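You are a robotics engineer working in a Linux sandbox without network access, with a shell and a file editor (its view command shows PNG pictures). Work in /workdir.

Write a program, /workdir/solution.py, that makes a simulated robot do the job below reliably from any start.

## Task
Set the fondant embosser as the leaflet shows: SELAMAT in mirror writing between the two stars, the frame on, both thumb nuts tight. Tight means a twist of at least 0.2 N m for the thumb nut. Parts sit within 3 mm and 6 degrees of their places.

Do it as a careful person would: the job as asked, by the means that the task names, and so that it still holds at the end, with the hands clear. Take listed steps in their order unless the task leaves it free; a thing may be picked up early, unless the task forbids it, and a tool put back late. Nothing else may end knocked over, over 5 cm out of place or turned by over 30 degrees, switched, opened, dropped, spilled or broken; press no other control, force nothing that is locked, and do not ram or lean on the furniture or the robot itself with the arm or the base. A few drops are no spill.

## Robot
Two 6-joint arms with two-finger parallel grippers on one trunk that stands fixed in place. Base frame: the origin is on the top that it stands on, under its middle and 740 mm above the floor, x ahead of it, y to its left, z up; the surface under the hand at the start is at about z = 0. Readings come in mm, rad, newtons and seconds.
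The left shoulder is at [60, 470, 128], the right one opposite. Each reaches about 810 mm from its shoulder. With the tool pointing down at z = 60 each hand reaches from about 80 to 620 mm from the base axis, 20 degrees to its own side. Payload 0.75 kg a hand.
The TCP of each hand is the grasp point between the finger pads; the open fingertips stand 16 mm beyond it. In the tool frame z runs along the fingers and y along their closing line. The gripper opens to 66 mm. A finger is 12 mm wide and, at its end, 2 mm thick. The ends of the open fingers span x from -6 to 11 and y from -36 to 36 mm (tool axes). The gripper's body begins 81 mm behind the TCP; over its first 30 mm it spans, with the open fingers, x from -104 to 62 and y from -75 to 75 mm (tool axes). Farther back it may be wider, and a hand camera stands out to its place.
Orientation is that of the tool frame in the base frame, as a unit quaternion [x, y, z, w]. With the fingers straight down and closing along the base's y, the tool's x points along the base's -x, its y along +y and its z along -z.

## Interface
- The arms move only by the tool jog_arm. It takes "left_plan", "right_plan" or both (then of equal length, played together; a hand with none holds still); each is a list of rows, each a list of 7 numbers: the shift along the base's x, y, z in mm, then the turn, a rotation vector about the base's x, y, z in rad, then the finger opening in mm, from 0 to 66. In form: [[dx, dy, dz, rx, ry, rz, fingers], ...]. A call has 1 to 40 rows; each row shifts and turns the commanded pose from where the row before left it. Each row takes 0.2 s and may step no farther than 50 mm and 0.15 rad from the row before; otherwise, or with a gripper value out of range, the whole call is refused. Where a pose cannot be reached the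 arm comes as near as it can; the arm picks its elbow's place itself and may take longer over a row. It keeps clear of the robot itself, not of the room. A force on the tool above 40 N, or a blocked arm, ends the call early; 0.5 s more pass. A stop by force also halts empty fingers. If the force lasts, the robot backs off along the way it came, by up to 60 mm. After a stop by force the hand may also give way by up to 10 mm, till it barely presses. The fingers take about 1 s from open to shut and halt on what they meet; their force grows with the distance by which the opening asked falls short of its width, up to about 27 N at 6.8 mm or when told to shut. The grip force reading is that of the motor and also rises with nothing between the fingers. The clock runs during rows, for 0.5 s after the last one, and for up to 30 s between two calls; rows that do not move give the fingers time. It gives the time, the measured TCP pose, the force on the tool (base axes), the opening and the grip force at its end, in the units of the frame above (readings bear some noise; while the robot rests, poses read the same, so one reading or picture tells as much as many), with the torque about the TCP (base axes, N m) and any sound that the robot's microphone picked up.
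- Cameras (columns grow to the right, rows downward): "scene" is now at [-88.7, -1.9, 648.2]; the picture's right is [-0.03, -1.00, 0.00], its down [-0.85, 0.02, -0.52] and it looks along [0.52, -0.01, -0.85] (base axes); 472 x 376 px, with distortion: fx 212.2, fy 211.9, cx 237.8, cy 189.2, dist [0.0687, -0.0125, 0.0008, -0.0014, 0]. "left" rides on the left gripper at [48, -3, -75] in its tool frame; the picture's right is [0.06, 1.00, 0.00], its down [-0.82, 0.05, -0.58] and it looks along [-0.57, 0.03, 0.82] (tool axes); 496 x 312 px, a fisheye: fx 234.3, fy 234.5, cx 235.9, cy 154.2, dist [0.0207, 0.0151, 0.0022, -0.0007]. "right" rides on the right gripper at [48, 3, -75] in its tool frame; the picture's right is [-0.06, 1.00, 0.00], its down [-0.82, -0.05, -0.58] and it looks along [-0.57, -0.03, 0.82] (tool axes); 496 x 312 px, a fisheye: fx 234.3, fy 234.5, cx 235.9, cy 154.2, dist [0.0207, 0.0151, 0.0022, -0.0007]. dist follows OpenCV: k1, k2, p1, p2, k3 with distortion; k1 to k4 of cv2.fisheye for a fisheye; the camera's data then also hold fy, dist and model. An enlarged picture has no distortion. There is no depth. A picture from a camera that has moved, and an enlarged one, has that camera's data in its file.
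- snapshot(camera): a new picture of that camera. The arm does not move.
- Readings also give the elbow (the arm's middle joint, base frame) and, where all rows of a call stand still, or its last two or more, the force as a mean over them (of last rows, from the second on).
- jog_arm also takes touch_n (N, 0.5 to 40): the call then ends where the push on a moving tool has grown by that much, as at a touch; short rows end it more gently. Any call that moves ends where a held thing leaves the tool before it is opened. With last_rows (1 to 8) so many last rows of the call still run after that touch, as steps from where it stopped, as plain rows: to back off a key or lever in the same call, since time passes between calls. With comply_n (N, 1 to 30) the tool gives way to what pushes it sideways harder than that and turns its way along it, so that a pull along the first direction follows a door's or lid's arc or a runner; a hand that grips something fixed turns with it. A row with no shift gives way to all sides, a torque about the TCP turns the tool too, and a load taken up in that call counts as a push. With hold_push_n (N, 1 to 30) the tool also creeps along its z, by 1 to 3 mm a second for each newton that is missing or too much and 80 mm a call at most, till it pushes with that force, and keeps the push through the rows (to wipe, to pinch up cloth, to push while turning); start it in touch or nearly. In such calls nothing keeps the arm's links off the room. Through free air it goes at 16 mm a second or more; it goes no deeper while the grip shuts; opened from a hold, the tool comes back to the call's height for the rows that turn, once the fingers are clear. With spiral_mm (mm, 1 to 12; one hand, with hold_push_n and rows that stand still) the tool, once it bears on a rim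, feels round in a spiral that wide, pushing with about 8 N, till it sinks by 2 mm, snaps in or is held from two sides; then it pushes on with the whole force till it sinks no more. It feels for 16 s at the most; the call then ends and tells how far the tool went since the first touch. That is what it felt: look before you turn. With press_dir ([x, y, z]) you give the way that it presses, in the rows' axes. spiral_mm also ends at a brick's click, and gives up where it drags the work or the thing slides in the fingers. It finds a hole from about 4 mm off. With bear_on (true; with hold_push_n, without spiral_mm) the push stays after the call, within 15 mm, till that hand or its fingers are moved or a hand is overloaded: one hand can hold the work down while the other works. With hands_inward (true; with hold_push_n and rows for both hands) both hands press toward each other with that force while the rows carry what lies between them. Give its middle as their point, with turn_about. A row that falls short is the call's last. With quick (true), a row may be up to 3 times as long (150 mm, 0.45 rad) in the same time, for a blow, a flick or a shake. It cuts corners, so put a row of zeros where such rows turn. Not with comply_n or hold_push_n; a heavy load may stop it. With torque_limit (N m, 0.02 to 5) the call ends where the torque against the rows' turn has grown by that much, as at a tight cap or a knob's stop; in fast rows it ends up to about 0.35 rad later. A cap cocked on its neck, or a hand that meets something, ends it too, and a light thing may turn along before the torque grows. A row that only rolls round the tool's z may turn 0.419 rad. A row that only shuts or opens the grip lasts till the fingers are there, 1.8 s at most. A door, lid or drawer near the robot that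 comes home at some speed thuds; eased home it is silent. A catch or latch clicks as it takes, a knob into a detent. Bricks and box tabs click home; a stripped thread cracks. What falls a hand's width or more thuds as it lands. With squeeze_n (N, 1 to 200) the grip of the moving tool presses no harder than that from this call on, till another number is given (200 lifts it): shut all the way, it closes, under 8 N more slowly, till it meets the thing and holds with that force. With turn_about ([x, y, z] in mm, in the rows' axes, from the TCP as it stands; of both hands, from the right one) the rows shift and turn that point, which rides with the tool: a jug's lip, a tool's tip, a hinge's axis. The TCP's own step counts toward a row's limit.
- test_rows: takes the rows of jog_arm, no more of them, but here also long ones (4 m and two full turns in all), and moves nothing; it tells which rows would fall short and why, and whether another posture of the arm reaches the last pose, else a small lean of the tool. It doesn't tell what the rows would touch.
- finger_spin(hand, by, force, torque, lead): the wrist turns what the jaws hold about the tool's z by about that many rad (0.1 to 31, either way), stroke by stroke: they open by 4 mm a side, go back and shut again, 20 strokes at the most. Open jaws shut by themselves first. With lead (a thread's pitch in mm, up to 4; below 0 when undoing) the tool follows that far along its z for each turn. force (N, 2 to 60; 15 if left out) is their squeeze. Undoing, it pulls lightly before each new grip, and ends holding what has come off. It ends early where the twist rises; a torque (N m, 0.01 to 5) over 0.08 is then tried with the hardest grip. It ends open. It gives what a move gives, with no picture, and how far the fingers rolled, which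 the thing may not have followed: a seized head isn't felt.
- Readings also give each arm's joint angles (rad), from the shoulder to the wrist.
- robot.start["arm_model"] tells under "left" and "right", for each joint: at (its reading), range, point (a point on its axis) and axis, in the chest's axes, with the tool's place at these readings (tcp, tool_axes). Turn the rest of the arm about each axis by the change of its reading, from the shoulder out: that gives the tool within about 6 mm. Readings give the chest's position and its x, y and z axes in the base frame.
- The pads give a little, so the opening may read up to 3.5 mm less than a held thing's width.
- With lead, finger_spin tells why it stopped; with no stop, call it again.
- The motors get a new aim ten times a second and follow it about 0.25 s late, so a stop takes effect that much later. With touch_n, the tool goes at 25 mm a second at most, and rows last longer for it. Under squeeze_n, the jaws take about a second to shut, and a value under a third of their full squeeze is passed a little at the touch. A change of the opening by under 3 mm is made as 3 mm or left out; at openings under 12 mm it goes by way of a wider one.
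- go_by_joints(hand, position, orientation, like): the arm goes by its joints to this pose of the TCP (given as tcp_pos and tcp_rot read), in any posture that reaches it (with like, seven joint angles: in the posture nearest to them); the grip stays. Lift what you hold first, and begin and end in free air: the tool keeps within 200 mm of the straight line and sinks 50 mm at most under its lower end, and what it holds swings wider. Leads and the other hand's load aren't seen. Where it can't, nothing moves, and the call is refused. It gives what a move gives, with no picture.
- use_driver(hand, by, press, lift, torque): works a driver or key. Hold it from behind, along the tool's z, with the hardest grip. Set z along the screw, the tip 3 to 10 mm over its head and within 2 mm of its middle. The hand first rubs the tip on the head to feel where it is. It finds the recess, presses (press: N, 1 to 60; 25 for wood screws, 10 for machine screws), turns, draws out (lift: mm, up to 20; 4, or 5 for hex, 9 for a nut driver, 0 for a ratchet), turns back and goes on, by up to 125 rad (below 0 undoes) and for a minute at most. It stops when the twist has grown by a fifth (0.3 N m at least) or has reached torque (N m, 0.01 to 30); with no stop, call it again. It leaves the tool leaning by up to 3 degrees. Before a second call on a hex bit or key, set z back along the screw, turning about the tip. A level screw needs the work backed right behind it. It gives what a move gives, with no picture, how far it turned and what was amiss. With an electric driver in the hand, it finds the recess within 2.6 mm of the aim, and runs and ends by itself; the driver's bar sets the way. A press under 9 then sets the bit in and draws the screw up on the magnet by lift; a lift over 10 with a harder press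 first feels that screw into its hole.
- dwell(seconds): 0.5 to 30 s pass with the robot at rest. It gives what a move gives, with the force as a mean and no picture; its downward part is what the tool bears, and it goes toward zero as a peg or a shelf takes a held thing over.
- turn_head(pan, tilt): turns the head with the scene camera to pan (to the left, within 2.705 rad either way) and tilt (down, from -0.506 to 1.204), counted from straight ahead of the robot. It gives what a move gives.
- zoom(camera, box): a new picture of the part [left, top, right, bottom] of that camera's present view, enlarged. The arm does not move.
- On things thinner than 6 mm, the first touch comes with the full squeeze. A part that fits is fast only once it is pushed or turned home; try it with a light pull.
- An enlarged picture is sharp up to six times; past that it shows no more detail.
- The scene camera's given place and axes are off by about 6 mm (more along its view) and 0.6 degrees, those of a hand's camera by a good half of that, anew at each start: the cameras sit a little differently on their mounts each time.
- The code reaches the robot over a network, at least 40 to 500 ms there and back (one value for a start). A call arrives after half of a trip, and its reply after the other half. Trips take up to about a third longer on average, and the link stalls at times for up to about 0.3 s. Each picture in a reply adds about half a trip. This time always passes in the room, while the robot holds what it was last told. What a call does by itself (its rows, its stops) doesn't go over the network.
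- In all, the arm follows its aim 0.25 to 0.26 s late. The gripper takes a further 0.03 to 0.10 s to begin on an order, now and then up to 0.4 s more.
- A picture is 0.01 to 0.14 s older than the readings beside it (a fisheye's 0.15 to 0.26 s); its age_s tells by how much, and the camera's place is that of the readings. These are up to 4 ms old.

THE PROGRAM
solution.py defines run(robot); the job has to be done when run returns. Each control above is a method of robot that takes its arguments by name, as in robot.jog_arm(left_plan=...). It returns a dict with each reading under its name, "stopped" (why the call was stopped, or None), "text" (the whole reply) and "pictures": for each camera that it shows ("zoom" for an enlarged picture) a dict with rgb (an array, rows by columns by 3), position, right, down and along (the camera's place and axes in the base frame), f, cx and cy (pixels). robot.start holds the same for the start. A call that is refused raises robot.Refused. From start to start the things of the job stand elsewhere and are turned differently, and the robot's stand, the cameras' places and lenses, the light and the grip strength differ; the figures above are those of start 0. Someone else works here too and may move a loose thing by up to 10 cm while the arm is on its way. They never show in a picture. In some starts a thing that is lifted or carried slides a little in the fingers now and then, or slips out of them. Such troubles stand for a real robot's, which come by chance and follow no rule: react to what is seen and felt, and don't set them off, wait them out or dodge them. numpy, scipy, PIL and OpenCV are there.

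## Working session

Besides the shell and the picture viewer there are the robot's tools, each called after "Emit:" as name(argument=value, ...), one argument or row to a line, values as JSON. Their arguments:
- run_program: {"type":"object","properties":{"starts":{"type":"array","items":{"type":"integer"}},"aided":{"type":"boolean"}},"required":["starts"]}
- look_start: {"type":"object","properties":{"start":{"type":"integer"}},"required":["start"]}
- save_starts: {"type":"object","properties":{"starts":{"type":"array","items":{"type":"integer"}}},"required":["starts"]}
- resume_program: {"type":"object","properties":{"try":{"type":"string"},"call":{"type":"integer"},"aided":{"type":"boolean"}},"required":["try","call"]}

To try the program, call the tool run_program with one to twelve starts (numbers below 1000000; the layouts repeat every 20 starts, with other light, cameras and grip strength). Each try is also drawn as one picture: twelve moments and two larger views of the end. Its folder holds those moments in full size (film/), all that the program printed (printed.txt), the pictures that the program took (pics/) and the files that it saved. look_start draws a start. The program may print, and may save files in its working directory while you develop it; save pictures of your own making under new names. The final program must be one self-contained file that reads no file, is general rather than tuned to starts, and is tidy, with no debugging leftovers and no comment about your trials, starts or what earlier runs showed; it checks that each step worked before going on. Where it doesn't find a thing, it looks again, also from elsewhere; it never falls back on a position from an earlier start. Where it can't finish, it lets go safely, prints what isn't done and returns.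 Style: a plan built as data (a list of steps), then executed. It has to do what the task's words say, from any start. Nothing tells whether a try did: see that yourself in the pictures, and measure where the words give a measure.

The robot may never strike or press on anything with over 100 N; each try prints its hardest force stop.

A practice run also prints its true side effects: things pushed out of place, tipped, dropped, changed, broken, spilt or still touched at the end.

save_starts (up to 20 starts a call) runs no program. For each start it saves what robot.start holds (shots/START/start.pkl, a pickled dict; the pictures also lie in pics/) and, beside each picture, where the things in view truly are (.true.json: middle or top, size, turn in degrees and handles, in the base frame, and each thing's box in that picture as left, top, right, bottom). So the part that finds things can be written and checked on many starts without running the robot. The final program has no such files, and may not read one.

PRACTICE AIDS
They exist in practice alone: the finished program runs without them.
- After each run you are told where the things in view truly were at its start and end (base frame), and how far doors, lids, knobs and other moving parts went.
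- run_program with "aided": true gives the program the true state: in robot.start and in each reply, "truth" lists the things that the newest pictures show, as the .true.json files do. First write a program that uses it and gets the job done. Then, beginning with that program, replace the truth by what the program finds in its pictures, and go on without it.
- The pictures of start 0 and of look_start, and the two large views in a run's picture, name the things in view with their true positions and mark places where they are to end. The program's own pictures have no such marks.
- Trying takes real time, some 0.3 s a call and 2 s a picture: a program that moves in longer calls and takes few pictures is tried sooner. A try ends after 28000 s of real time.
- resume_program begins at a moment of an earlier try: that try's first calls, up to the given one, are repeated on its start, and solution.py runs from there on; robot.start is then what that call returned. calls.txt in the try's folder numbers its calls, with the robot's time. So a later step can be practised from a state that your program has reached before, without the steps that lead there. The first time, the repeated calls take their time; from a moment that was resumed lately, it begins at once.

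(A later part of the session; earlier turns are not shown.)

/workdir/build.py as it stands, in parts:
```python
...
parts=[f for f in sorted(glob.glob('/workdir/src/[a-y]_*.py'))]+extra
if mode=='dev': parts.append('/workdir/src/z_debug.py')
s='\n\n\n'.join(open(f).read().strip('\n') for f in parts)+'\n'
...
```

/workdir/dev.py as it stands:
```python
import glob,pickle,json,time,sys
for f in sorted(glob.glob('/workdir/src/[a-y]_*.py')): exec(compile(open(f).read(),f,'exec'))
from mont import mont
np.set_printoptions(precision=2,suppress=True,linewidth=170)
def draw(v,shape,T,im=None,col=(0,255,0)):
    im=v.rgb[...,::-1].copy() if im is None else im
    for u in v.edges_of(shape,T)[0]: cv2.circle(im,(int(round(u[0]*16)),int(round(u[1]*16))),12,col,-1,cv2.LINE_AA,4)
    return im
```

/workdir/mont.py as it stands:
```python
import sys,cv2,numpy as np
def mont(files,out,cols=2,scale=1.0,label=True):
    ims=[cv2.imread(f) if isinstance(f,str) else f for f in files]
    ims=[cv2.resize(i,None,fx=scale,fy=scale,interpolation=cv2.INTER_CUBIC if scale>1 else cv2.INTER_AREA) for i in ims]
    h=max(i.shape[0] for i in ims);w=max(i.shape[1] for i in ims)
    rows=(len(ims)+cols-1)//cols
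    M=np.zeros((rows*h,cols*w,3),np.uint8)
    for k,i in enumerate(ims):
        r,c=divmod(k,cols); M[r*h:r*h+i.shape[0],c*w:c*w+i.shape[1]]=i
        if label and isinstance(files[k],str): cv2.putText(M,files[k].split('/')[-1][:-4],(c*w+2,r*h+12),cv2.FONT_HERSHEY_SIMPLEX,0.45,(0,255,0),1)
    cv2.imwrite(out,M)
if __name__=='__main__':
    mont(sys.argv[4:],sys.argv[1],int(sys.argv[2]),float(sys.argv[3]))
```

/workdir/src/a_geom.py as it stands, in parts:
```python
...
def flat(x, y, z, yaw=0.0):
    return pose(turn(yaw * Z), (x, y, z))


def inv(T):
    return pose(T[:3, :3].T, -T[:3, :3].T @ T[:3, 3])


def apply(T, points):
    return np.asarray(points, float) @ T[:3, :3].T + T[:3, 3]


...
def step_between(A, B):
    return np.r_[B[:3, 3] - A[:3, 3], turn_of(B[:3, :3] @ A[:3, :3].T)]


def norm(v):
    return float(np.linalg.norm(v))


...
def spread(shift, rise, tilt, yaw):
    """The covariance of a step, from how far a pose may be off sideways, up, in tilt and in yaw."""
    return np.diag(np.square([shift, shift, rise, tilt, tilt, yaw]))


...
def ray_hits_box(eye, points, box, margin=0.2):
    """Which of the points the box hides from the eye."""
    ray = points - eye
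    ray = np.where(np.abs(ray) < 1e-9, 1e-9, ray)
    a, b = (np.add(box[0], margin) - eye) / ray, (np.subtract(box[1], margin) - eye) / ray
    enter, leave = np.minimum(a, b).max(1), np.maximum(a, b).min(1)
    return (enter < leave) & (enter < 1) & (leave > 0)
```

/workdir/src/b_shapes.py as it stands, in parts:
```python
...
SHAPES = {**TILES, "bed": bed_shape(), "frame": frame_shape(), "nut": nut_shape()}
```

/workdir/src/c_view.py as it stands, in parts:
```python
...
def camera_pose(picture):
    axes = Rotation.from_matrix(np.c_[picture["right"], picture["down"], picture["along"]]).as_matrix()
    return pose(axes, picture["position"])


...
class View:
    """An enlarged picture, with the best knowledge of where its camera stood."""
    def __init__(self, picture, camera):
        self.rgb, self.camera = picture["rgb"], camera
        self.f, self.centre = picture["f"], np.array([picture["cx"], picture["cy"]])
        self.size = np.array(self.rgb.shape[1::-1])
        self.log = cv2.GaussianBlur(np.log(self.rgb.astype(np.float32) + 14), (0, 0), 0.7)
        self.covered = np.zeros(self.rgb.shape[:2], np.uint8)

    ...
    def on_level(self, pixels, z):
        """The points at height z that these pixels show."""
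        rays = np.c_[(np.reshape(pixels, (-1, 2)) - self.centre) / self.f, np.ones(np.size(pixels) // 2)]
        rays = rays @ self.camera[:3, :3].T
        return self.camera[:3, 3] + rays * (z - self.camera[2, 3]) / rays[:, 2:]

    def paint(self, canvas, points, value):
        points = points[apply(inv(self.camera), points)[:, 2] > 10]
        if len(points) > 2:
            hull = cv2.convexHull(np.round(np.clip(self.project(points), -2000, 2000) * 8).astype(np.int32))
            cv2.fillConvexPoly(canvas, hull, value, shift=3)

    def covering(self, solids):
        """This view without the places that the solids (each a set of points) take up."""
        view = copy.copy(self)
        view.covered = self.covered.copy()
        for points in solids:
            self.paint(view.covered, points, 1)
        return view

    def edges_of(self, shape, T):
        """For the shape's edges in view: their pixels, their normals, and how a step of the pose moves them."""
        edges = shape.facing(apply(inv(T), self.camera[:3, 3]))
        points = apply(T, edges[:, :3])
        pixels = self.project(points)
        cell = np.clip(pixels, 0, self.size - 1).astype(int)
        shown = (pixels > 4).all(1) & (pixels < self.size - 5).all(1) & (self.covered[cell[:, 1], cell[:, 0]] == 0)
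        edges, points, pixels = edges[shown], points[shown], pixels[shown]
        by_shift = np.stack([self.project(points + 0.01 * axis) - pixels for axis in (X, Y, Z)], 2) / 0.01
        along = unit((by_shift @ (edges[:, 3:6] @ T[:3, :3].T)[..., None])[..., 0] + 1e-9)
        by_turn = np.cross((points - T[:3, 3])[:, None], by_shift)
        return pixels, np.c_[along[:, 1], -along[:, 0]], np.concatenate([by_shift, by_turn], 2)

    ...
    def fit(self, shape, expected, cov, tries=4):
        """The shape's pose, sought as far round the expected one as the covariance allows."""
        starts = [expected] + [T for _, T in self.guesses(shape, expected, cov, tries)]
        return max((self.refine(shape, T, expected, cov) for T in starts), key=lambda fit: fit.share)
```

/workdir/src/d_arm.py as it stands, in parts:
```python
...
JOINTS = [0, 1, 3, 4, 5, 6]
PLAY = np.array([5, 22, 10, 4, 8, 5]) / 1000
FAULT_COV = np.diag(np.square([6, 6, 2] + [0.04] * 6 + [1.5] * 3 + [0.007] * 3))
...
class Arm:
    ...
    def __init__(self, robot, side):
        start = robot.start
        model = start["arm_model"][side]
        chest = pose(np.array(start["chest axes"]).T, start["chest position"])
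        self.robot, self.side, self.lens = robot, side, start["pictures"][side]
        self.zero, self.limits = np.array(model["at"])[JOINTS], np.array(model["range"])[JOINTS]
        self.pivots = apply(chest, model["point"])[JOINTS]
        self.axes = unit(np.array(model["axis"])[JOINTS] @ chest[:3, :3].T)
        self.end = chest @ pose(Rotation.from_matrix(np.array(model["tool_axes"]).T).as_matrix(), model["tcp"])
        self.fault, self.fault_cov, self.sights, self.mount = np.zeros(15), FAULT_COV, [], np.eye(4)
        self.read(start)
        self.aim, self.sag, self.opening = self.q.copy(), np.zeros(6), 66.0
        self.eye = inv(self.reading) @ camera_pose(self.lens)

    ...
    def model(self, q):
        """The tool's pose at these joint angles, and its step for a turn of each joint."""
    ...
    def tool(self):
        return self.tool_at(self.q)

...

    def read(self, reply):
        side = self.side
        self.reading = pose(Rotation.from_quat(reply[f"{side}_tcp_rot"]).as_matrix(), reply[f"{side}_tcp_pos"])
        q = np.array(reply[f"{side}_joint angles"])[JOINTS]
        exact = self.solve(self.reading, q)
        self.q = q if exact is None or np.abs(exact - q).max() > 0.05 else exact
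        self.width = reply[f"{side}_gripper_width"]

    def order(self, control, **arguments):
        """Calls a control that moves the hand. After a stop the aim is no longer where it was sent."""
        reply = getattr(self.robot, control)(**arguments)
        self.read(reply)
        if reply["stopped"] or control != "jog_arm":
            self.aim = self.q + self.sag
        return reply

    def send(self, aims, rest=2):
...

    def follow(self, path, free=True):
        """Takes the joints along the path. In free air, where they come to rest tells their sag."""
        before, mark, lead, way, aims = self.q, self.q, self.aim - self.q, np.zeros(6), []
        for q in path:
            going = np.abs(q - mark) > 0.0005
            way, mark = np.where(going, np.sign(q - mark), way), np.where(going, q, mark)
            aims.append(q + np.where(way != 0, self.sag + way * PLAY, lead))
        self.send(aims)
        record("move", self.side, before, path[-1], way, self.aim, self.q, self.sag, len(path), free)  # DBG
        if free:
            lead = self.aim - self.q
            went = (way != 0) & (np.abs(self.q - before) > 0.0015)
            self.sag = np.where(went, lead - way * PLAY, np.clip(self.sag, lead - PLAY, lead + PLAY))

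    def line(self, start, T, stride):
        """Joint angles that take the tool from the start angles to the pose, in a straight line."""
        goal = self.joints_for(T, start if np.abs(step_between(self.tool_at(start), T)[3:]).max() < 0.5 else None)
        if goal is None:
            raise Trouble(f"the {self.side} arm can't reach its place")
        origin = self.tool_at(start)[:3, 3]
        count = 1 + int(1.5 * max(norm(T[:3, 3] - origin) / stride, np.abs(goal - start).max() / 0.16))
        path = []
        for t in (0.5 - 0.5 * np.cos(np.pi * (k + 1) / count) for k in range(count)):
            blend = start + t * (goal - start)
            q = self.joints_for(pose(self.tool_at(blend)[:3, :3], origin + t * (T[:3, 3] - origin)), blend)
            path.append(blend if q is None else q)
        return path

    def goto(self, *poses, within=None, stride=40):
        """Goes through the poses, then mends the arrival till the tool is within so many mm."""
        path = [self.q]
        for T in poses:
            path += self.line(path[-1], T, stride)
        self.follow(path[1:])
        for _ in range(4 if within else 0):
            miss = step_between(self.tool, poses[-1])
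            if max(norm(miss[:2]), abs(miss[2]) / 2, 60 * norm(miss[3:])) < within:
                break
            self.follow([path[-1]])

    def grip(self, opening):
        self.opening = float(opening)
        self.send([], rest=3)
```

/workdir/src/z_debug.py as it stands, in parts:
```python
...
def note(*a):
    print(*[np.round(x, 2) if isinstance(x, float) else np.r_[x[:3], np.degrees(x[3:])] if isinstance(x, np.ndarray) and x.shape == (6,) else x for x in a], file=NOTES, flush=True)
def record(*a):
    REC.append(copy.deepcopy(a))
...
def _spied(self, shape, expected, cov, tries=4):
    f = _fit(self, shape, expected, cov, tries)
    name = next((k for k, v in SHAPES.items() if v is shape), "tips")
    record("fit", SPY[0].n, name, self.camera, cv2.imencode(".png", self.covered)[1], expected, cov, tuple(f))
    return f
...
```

```bash
cd /workdir && python3 - <<'E'
import pickle,numpy as np
np.set_printoptions(linewidth=200,formatter={'float':lambda x:'%6.1f'%x})
O=pickle.load(open('runs/007_start0/out.pkl','rb'))
for o in O[12:30]: print(o[0],1e3*(o[2]-o[3]),o[5])
print()
for o in O[96+12:96+36]: print(o[0],1e3*(o[2]-o[3]),o[5])
print()
for o in O[240+12:240+24]: print(o[0],1e3*(o[2]-o[3]),o[5])
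E
```

```text
0 [  11.5    6.6    2.5  -22.4  -22.4   12.3] [-1.4, -2.8, 0.4]
0 [   8.5    6.6    2.5  -22.4  -22.4   12.3] [-0.9, -3.3, -0.6]
0 [   6.3    7.4    1.2  -22.3  -22.0   16.0] [-3.0, -4.5, -0.8]
0 [   6.4    6.9    2.0  -22.3  -22.4   19.0] [-2.4, -4.7, -0.4]
0 [   4.9    5.6    4.0  -22.8  -25.0   15.0] [-0.6, -1.3, 0.0]
0 [   6.0    4.4    5.5  -22.7  -25.4   16.3] [-1.6, 1.0, 0.8]
0 [   5.1    5.2    4.3  -22.7  -25.0   18.3] [-1.0, 0.2, 1.3]
0 [   7.4    6.7    1.5  -24.2  -21.5   18.4] [-1.7, -1.4, 0.1]
0 [   7.7    6.7    2.2  -23.3  -18.3   21.5] [0.5, 1.9, 2.1]
0 [   6.2    5.8    3.3  -21.7  -20.9   18.3] [-0.8, -1.6, 0.6]
0 [   6.3    6.0    3.1  -21.7  -20.8   17.2] [-2.7, -3.6, -0.3]
0 [   3.5    5.8    3.3  -21.7  -20.9   17.4] [-3.1, -3.4, -0.7]
0 [   4.0    7.3    1.4  -21.3  -18.5   15.1] [-2.5, -1.9, -0.5]
0 [   3.4    6.3    1.9  -21.7  -20.1   17.7] [-1.5, -0.4, 0.5]
0 [   2.4    6.6    2.2  -17.2  -19.5   12.9] [-1.8, -0.9, 0.9]
0 [   2.0    6.0    3.1  -17.2  -19.8   12.6] [-1.9, -2.7, -0.7]
0 [   7.5    6.3    2.6  -25.7  -20.0   14.8] [-0.6, 0.2, 1.7]
0 [   5.4    5.9    3.6  -23.6  -21.0   17.9] [-0.8, -0.7, 0.7]

2 [   8.7    3.2    6.4  -23.1  -19.9   17.9] [2.5, 2.4, 2.2]
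2 [   9.0    5.1   -1.5  -23.1  -17.0   18.2] [-1.3, -1.5, -0.1]
2 [   8.2    4.5   -3.5  -21.5  -19.7   17.0] [-3.1, -4.8, -0.9]
2 [   9.2    4.5    0.1  -23.0  -24.0   18.3] [-2.7, -4.4, -1.2]
2 [   8.2    3.5    2.8  -20.2  -25.1   16.4] [-3.4, -5.5, -1.5]
2 [   8.8    4.3   -0.0  -21.7  -23.7   17.5] [-3.0, -5.5, -0.6]
2 [   8.3    3.0    1.4  -21.3  -25.0   16.8] [-2.3, -5.1, -1.8]
2 [   8.4    4.4   -0.9  -22.5  -22.7   17.2] [-3.1, -6.1, -2.0]
2 [   8.3    3.8   -2.5  -22.5  -23.4   17.1] [-3.6, -4.7, -0.7]
2 [   8.5    4.1   -4.6  -20.7  -17.0   16.9] [-1.3, -2.6, -0.2]
2 [   8.1    3.2   -2.6  -21.2  -22.9   16.5] [-2.5, -4.6, -0.6]
2 [   9.5    4.2   -3.8  -22.7  -23.4   18.2] [-2.5, -5.6, -1.9]
2 [   8.0    3.5   -5.9  -19.9  -20.1   16.1] [-1.4, -2.1, -0.8]
2 [   8.8    3.7   -8.5  -21.9  -20.2   17.3] [-2.9, -4.7, -1.0]
2 [   9.5    3.5   -7.0  -23.0  -20.3   18.4] [-3.6, -5.3, -1.3]
2 [   8.6    3.8   -4.8  -22.1  -21.8   17.1] [-2.4, -4.0, -0.3]
2 [   8.1    3.9   -4.5  -21.2  -21.2   14.9] [-3.4, -4.1, -0.3]
2 [   8.6    4.2   -3.9  -22.4  -20.9   17.1] [-3.2, -5.5, -0.8]
2 [   8.0    3.5    0.7  -21.5  -23.9   16.2] [-3.4, -4.8, -0.8]
2 [   9.1    3.0    3.0  -23.0  -26.3   17.6] [-4.4, -4.9, -0.5]
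2 [   8.6    4.6    2.4  -22.2  -26.3   16.9] [-2.7, -3.2, -0.5]
2 [   8.6    4.6   -0.6  -22.2  -26.3   16.9] [-2.0, -3.1, -0.6]
2 [   8.7    4.2   -3.4  -25.8  -23.4   17.9] [-3.0, -3.3, -0.7]
2 [   8.0    4.1   -5.9  -24.9  -19.8   16.9] [-1.2, -2.1, 0.2]

5 [   8.2    4.8   -3.0  -22.1  -13.1   18.8] [-0.3, 0.9, 0.8]
5 [   8.2    4.9   -2.8  -22.1  -13.4   13.8] [0.7, 2.1, 0.2]
5 [   8.1    4.8   -2.7  -22.1  -13.5   17.2] [1.1, 0.5, 0.9]
5 [   8.1    4.7   -2.9  -22.1  -13.2   12.3] [0.1, 0.9, 1.0]
5 [   8.3    3.4   -0.8  -22.5  -15.9   11.8] [-0.2, 0.2, 0.2]
5 [   8.1    4.7   -2.8  -22.0  -13.3   10.7] [-0.2, -1.1, 0.0]
5 [   8.1    4.7   -2.8  -22.0  -13.3    7.1] [-0.9, -1.3, 0.0]
5 [   8.3    3.3   -0.7  -22.4  -16.1    9.4] [-0.6, -0.9, -0.5]
5 [   8.1    4.6   -2.6  -21.9  -13.6   14.0] [-0.3, -0.9, 0.1]
5 [   8.2    3.2   -0.5  -22.3  -16.4   14.9] [-0.5, -0.9, -0.4]
5 [   8.2    3.2   -0.5  -22.3  -16.4    9.9] [-0.8, -1.7, 0.1]
5 [   8.2    3.2   -0.4  -22.2  -16.4   10.6] [0.0, 0.1, 0.4]
```

```bash
cd /workdir
python3 - <<'E'
s=open('/workdir/src/d_arm.py').read()
s=s.replace("PLAY = np.array([5, 22, 10, 4, 8, 5]) / 1000","PLAY = np.array([2.5, 21, 6, 1.3, 2.5, 2]) / 1000\nSCATTER = np.array([1.5, 2.5, 3.5, 1.8, 2.5, 2.2]) / 1000\nSHOULDER = 1")
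s=s.replace("inv(self.reading)","inv(self.model(self.q)[0])")
a=s.index("    def read(self"); b=s.index("    def order(")
s=s[:a]+'''    def read(self, reply):
        q = np.array(reply[f"{self.side}_joint angles"])[JOINTS]
        T, moves = self.model(q)
        self.q = q + np.linalg.pinv(moves[:3]) @ (reply[f"{self.side}_tcp_pos"] - T[:3, 3])
        self.width = reply[f"{self.side}_gripper_width"]

'''+s[b:]
a=s.index("    def follow(self"); b=s.index("    def line(")
s=s[:a]+'''    def follow(self, path, learn):
        """Takes the joints along the path. In free air, where they come to rest tells their sag."""
        before, mark, lead, way, aims = self.q, self.q, self.aim - self.q, np.zeros(6), []
        for q in path:
            going = np.abs(q - mark) > 0.0003
            way, mark = np.where(going, np.sign(q - mark), way), np.where(going, q, mark)
            aims.append(q + np.where(way != 0, self.sag + way * PLAY, lead))
        if len(aims) == 1:
            aims = [self.aim + part * (aims[0] - self.aim) for part in (0.55, 0.85, 1)]
        self.send(aims)
        record("move", self.side, before, path[-1], way, self.aim, self.q, self.sag, len(path), learn)  # DBG
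        lead = self.aim - self.q
        told = np.where(way != 0, lead - way * PLAY, np.clip(self.sag, lead - PLAY, lead + PLAY))
        self.sag = self.sag + learn * (told - self.sag)

'''+s[b:]
a=s.index("    def goto(self"); b=s.index("    def grip(")
s=s[:a]+'''    def goto(self, *poses, stride=40):
        path = [self.q]
        for T in poses:
            path += self.line(path[-1], T, stride)
        self.follow(path[1:], learn=0.8 if len(path) > 5 else 0.5)

    def settle(self, goal, part, slack, above=0.0, tries=7):
        """Nudges the part (a pose in the tool's axes) to where the shoulder alone would lower it onto the goal.

        A joint that moves lands a little off, so only those are moved that gain more than they scatter.
        The slack is what is good enough: sideways, in height, in tilt and in yaw.
        """
        weights = 1 / np.array(slack)[[0, 0, 1, 2, 2, 3]]
        for _ in range(tries):
            here = self.tool @ part
            moves = self.model(self.q + self.fault[3:9])[1]
            moves[:3] += np.cross(moves[3:].T, here[:3, 3] - self.tool[:3, 3]).T
            miss, options = step_between(here, goal), []
            for chosen in itertools.product((0, 1), repeat=5):
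                used = np.insert(chosen, SHOULDER, 1).astype(bool)
                A = weights[:, None] * moves * used
                change = np.linalg.lstsq(A, weights * miss, rcond=None)[0] * used
                left = norm(weights * miss - A @ change)
                options.append((left ** 2 + 0.5 * np.sum(np.delete(A * SCATTER, SHOULDER, 1) ** 2), left, change))
            change = np.zeros(6) if options[0][1] < 1 else min(options[1:], key=lambda option: option[0])[2]
            change[SHOULDER] = 0
            rise = miss[2] + above - moves[2] @ change
            if abs(rise) > slack[1]:
                change[SHOULDER] = rise / moves[2, SHOULDER]
            if not change.any():
                break
            self.follow([self.q + change], learn=0.4)
        note("  settle", _, options[0][1], step_between(self.tool @ part, goal))  # DBG

    def lower(self, depth):
        """Lowers the tool with the shoulder alone; what it meets on the way is pressed only lightly."""
        change = np.eye(6)[SHOULDER] * -depth / self.model(self.q)[1][2, SHOULDER]
        count = 3 + int(abs(depth) / 3)
        self.follow([self.q + change * (k + 1) / count for k in range(count)], learn=0)

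'''+s[b:]
open('/workdir/src/d_arm.py','w').write(s)
s=open('/workdir/src/c_view.py').read()
s=s.replace("self.covered = np.zeros(self.rgb.shape[:2], np.uint8)","self.covered, self.blocks = np.zeros(self.rgb.shape[:2], np.uint8), []")
a=s.index("    def covering("); b=s.index("    def edges_of(")
s=s[:a]+'''    def behind(self, blocks, fingers=()):
        """This view without what the blocks (each a pose and a box) and the fingers (each a set of points) hide."""
        view = copy.copy(self)
        view.covered, view.blocks = self.covered.copy(), self.blocks + list(blocks)
        for points in fingers:
            self.paint(view.covered, points, 1)
        return view

'''+s[b:]
s=s.replace("        edges, points, pixels = edges[shown]","""        for place, box in self.blocks:
            shown &= ~ray_hits_box(apply(inv(place), self.camera[:3, 3]), apply(inv(place), points), box, -0.5)
        edges, points, pixels = edges[shown]""")
open('/workdir/src/c_view.py','w').write(s)
s=open('/workdir/src/z_debug.py').read()
s=s.replace("expected, cov, tuple(f))","expected, cov, tuple(f), self.blocks)")
open('/workdir/src/z_debug.py','w').write(s)
E
cat > tmp/t7.py <<'E'
import sys; sys.path.insert(0,'/workdir')
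from dev import *
L=pickle.load(open('/workdir/runs/006_start0/log.pkl','rb'))
Zs=[(kw['camera'],r['pictures']['zoom'],l,kw['box']) for n,kw,r,l in L if n=='zoom']
ims=[]
for i,k,T in ((2,'frame',flat(425,-35,24)),(3,'frame',flat(425,-35,24)),(25,'frame',flat(425,-35,24)),(4,'nut',flat(425,-245,14)),(28,'nut',flat(425,-245,14)),(29,'nut',flat(425,-245,14))):
    c,p,l,b=Zs[i]; v=View(p,camera_pose(p))
    f=v.fit(SHAPES[k],T,spread(6,3,.02,.02),8); print(i,f.share,step_between(T,f.pose)); ims.append(draw(v,SHAPES[k],f.pose))
    if i==2: print('stick',apply(inv(f.pose),v.on_level([(183,243),(199,243)],24)))
mont(ims,'tmp/a.png',3,1)
E
python3 tmp/t7.py
```

```text
2 0.8518349327333802 [-0.74  2.25  0.5   0.   -0.    0.01]
stick [[-32.83 122.45  -0.66]
 [-33.14 113.71  -0.65]]
3 0.8467872475029168 [-0.85  4.2   0.4  -0.   -0.    0.  ]
25 0.7373845585524208 [-5.73  1.22  6.11  0.02 -0.    0.  ]
4 0.7364116391912097 [ 1.23  3.91 -0.64 -0.   -0.   -0.  ]
28 0.5393431685794944 [-3.28  8.23  5.36  0.02 -0.03 -0.  ]
29 0.6937093742323571 [-9.37  7.84 -0.13  0.01 -0.   -0.  ]
```

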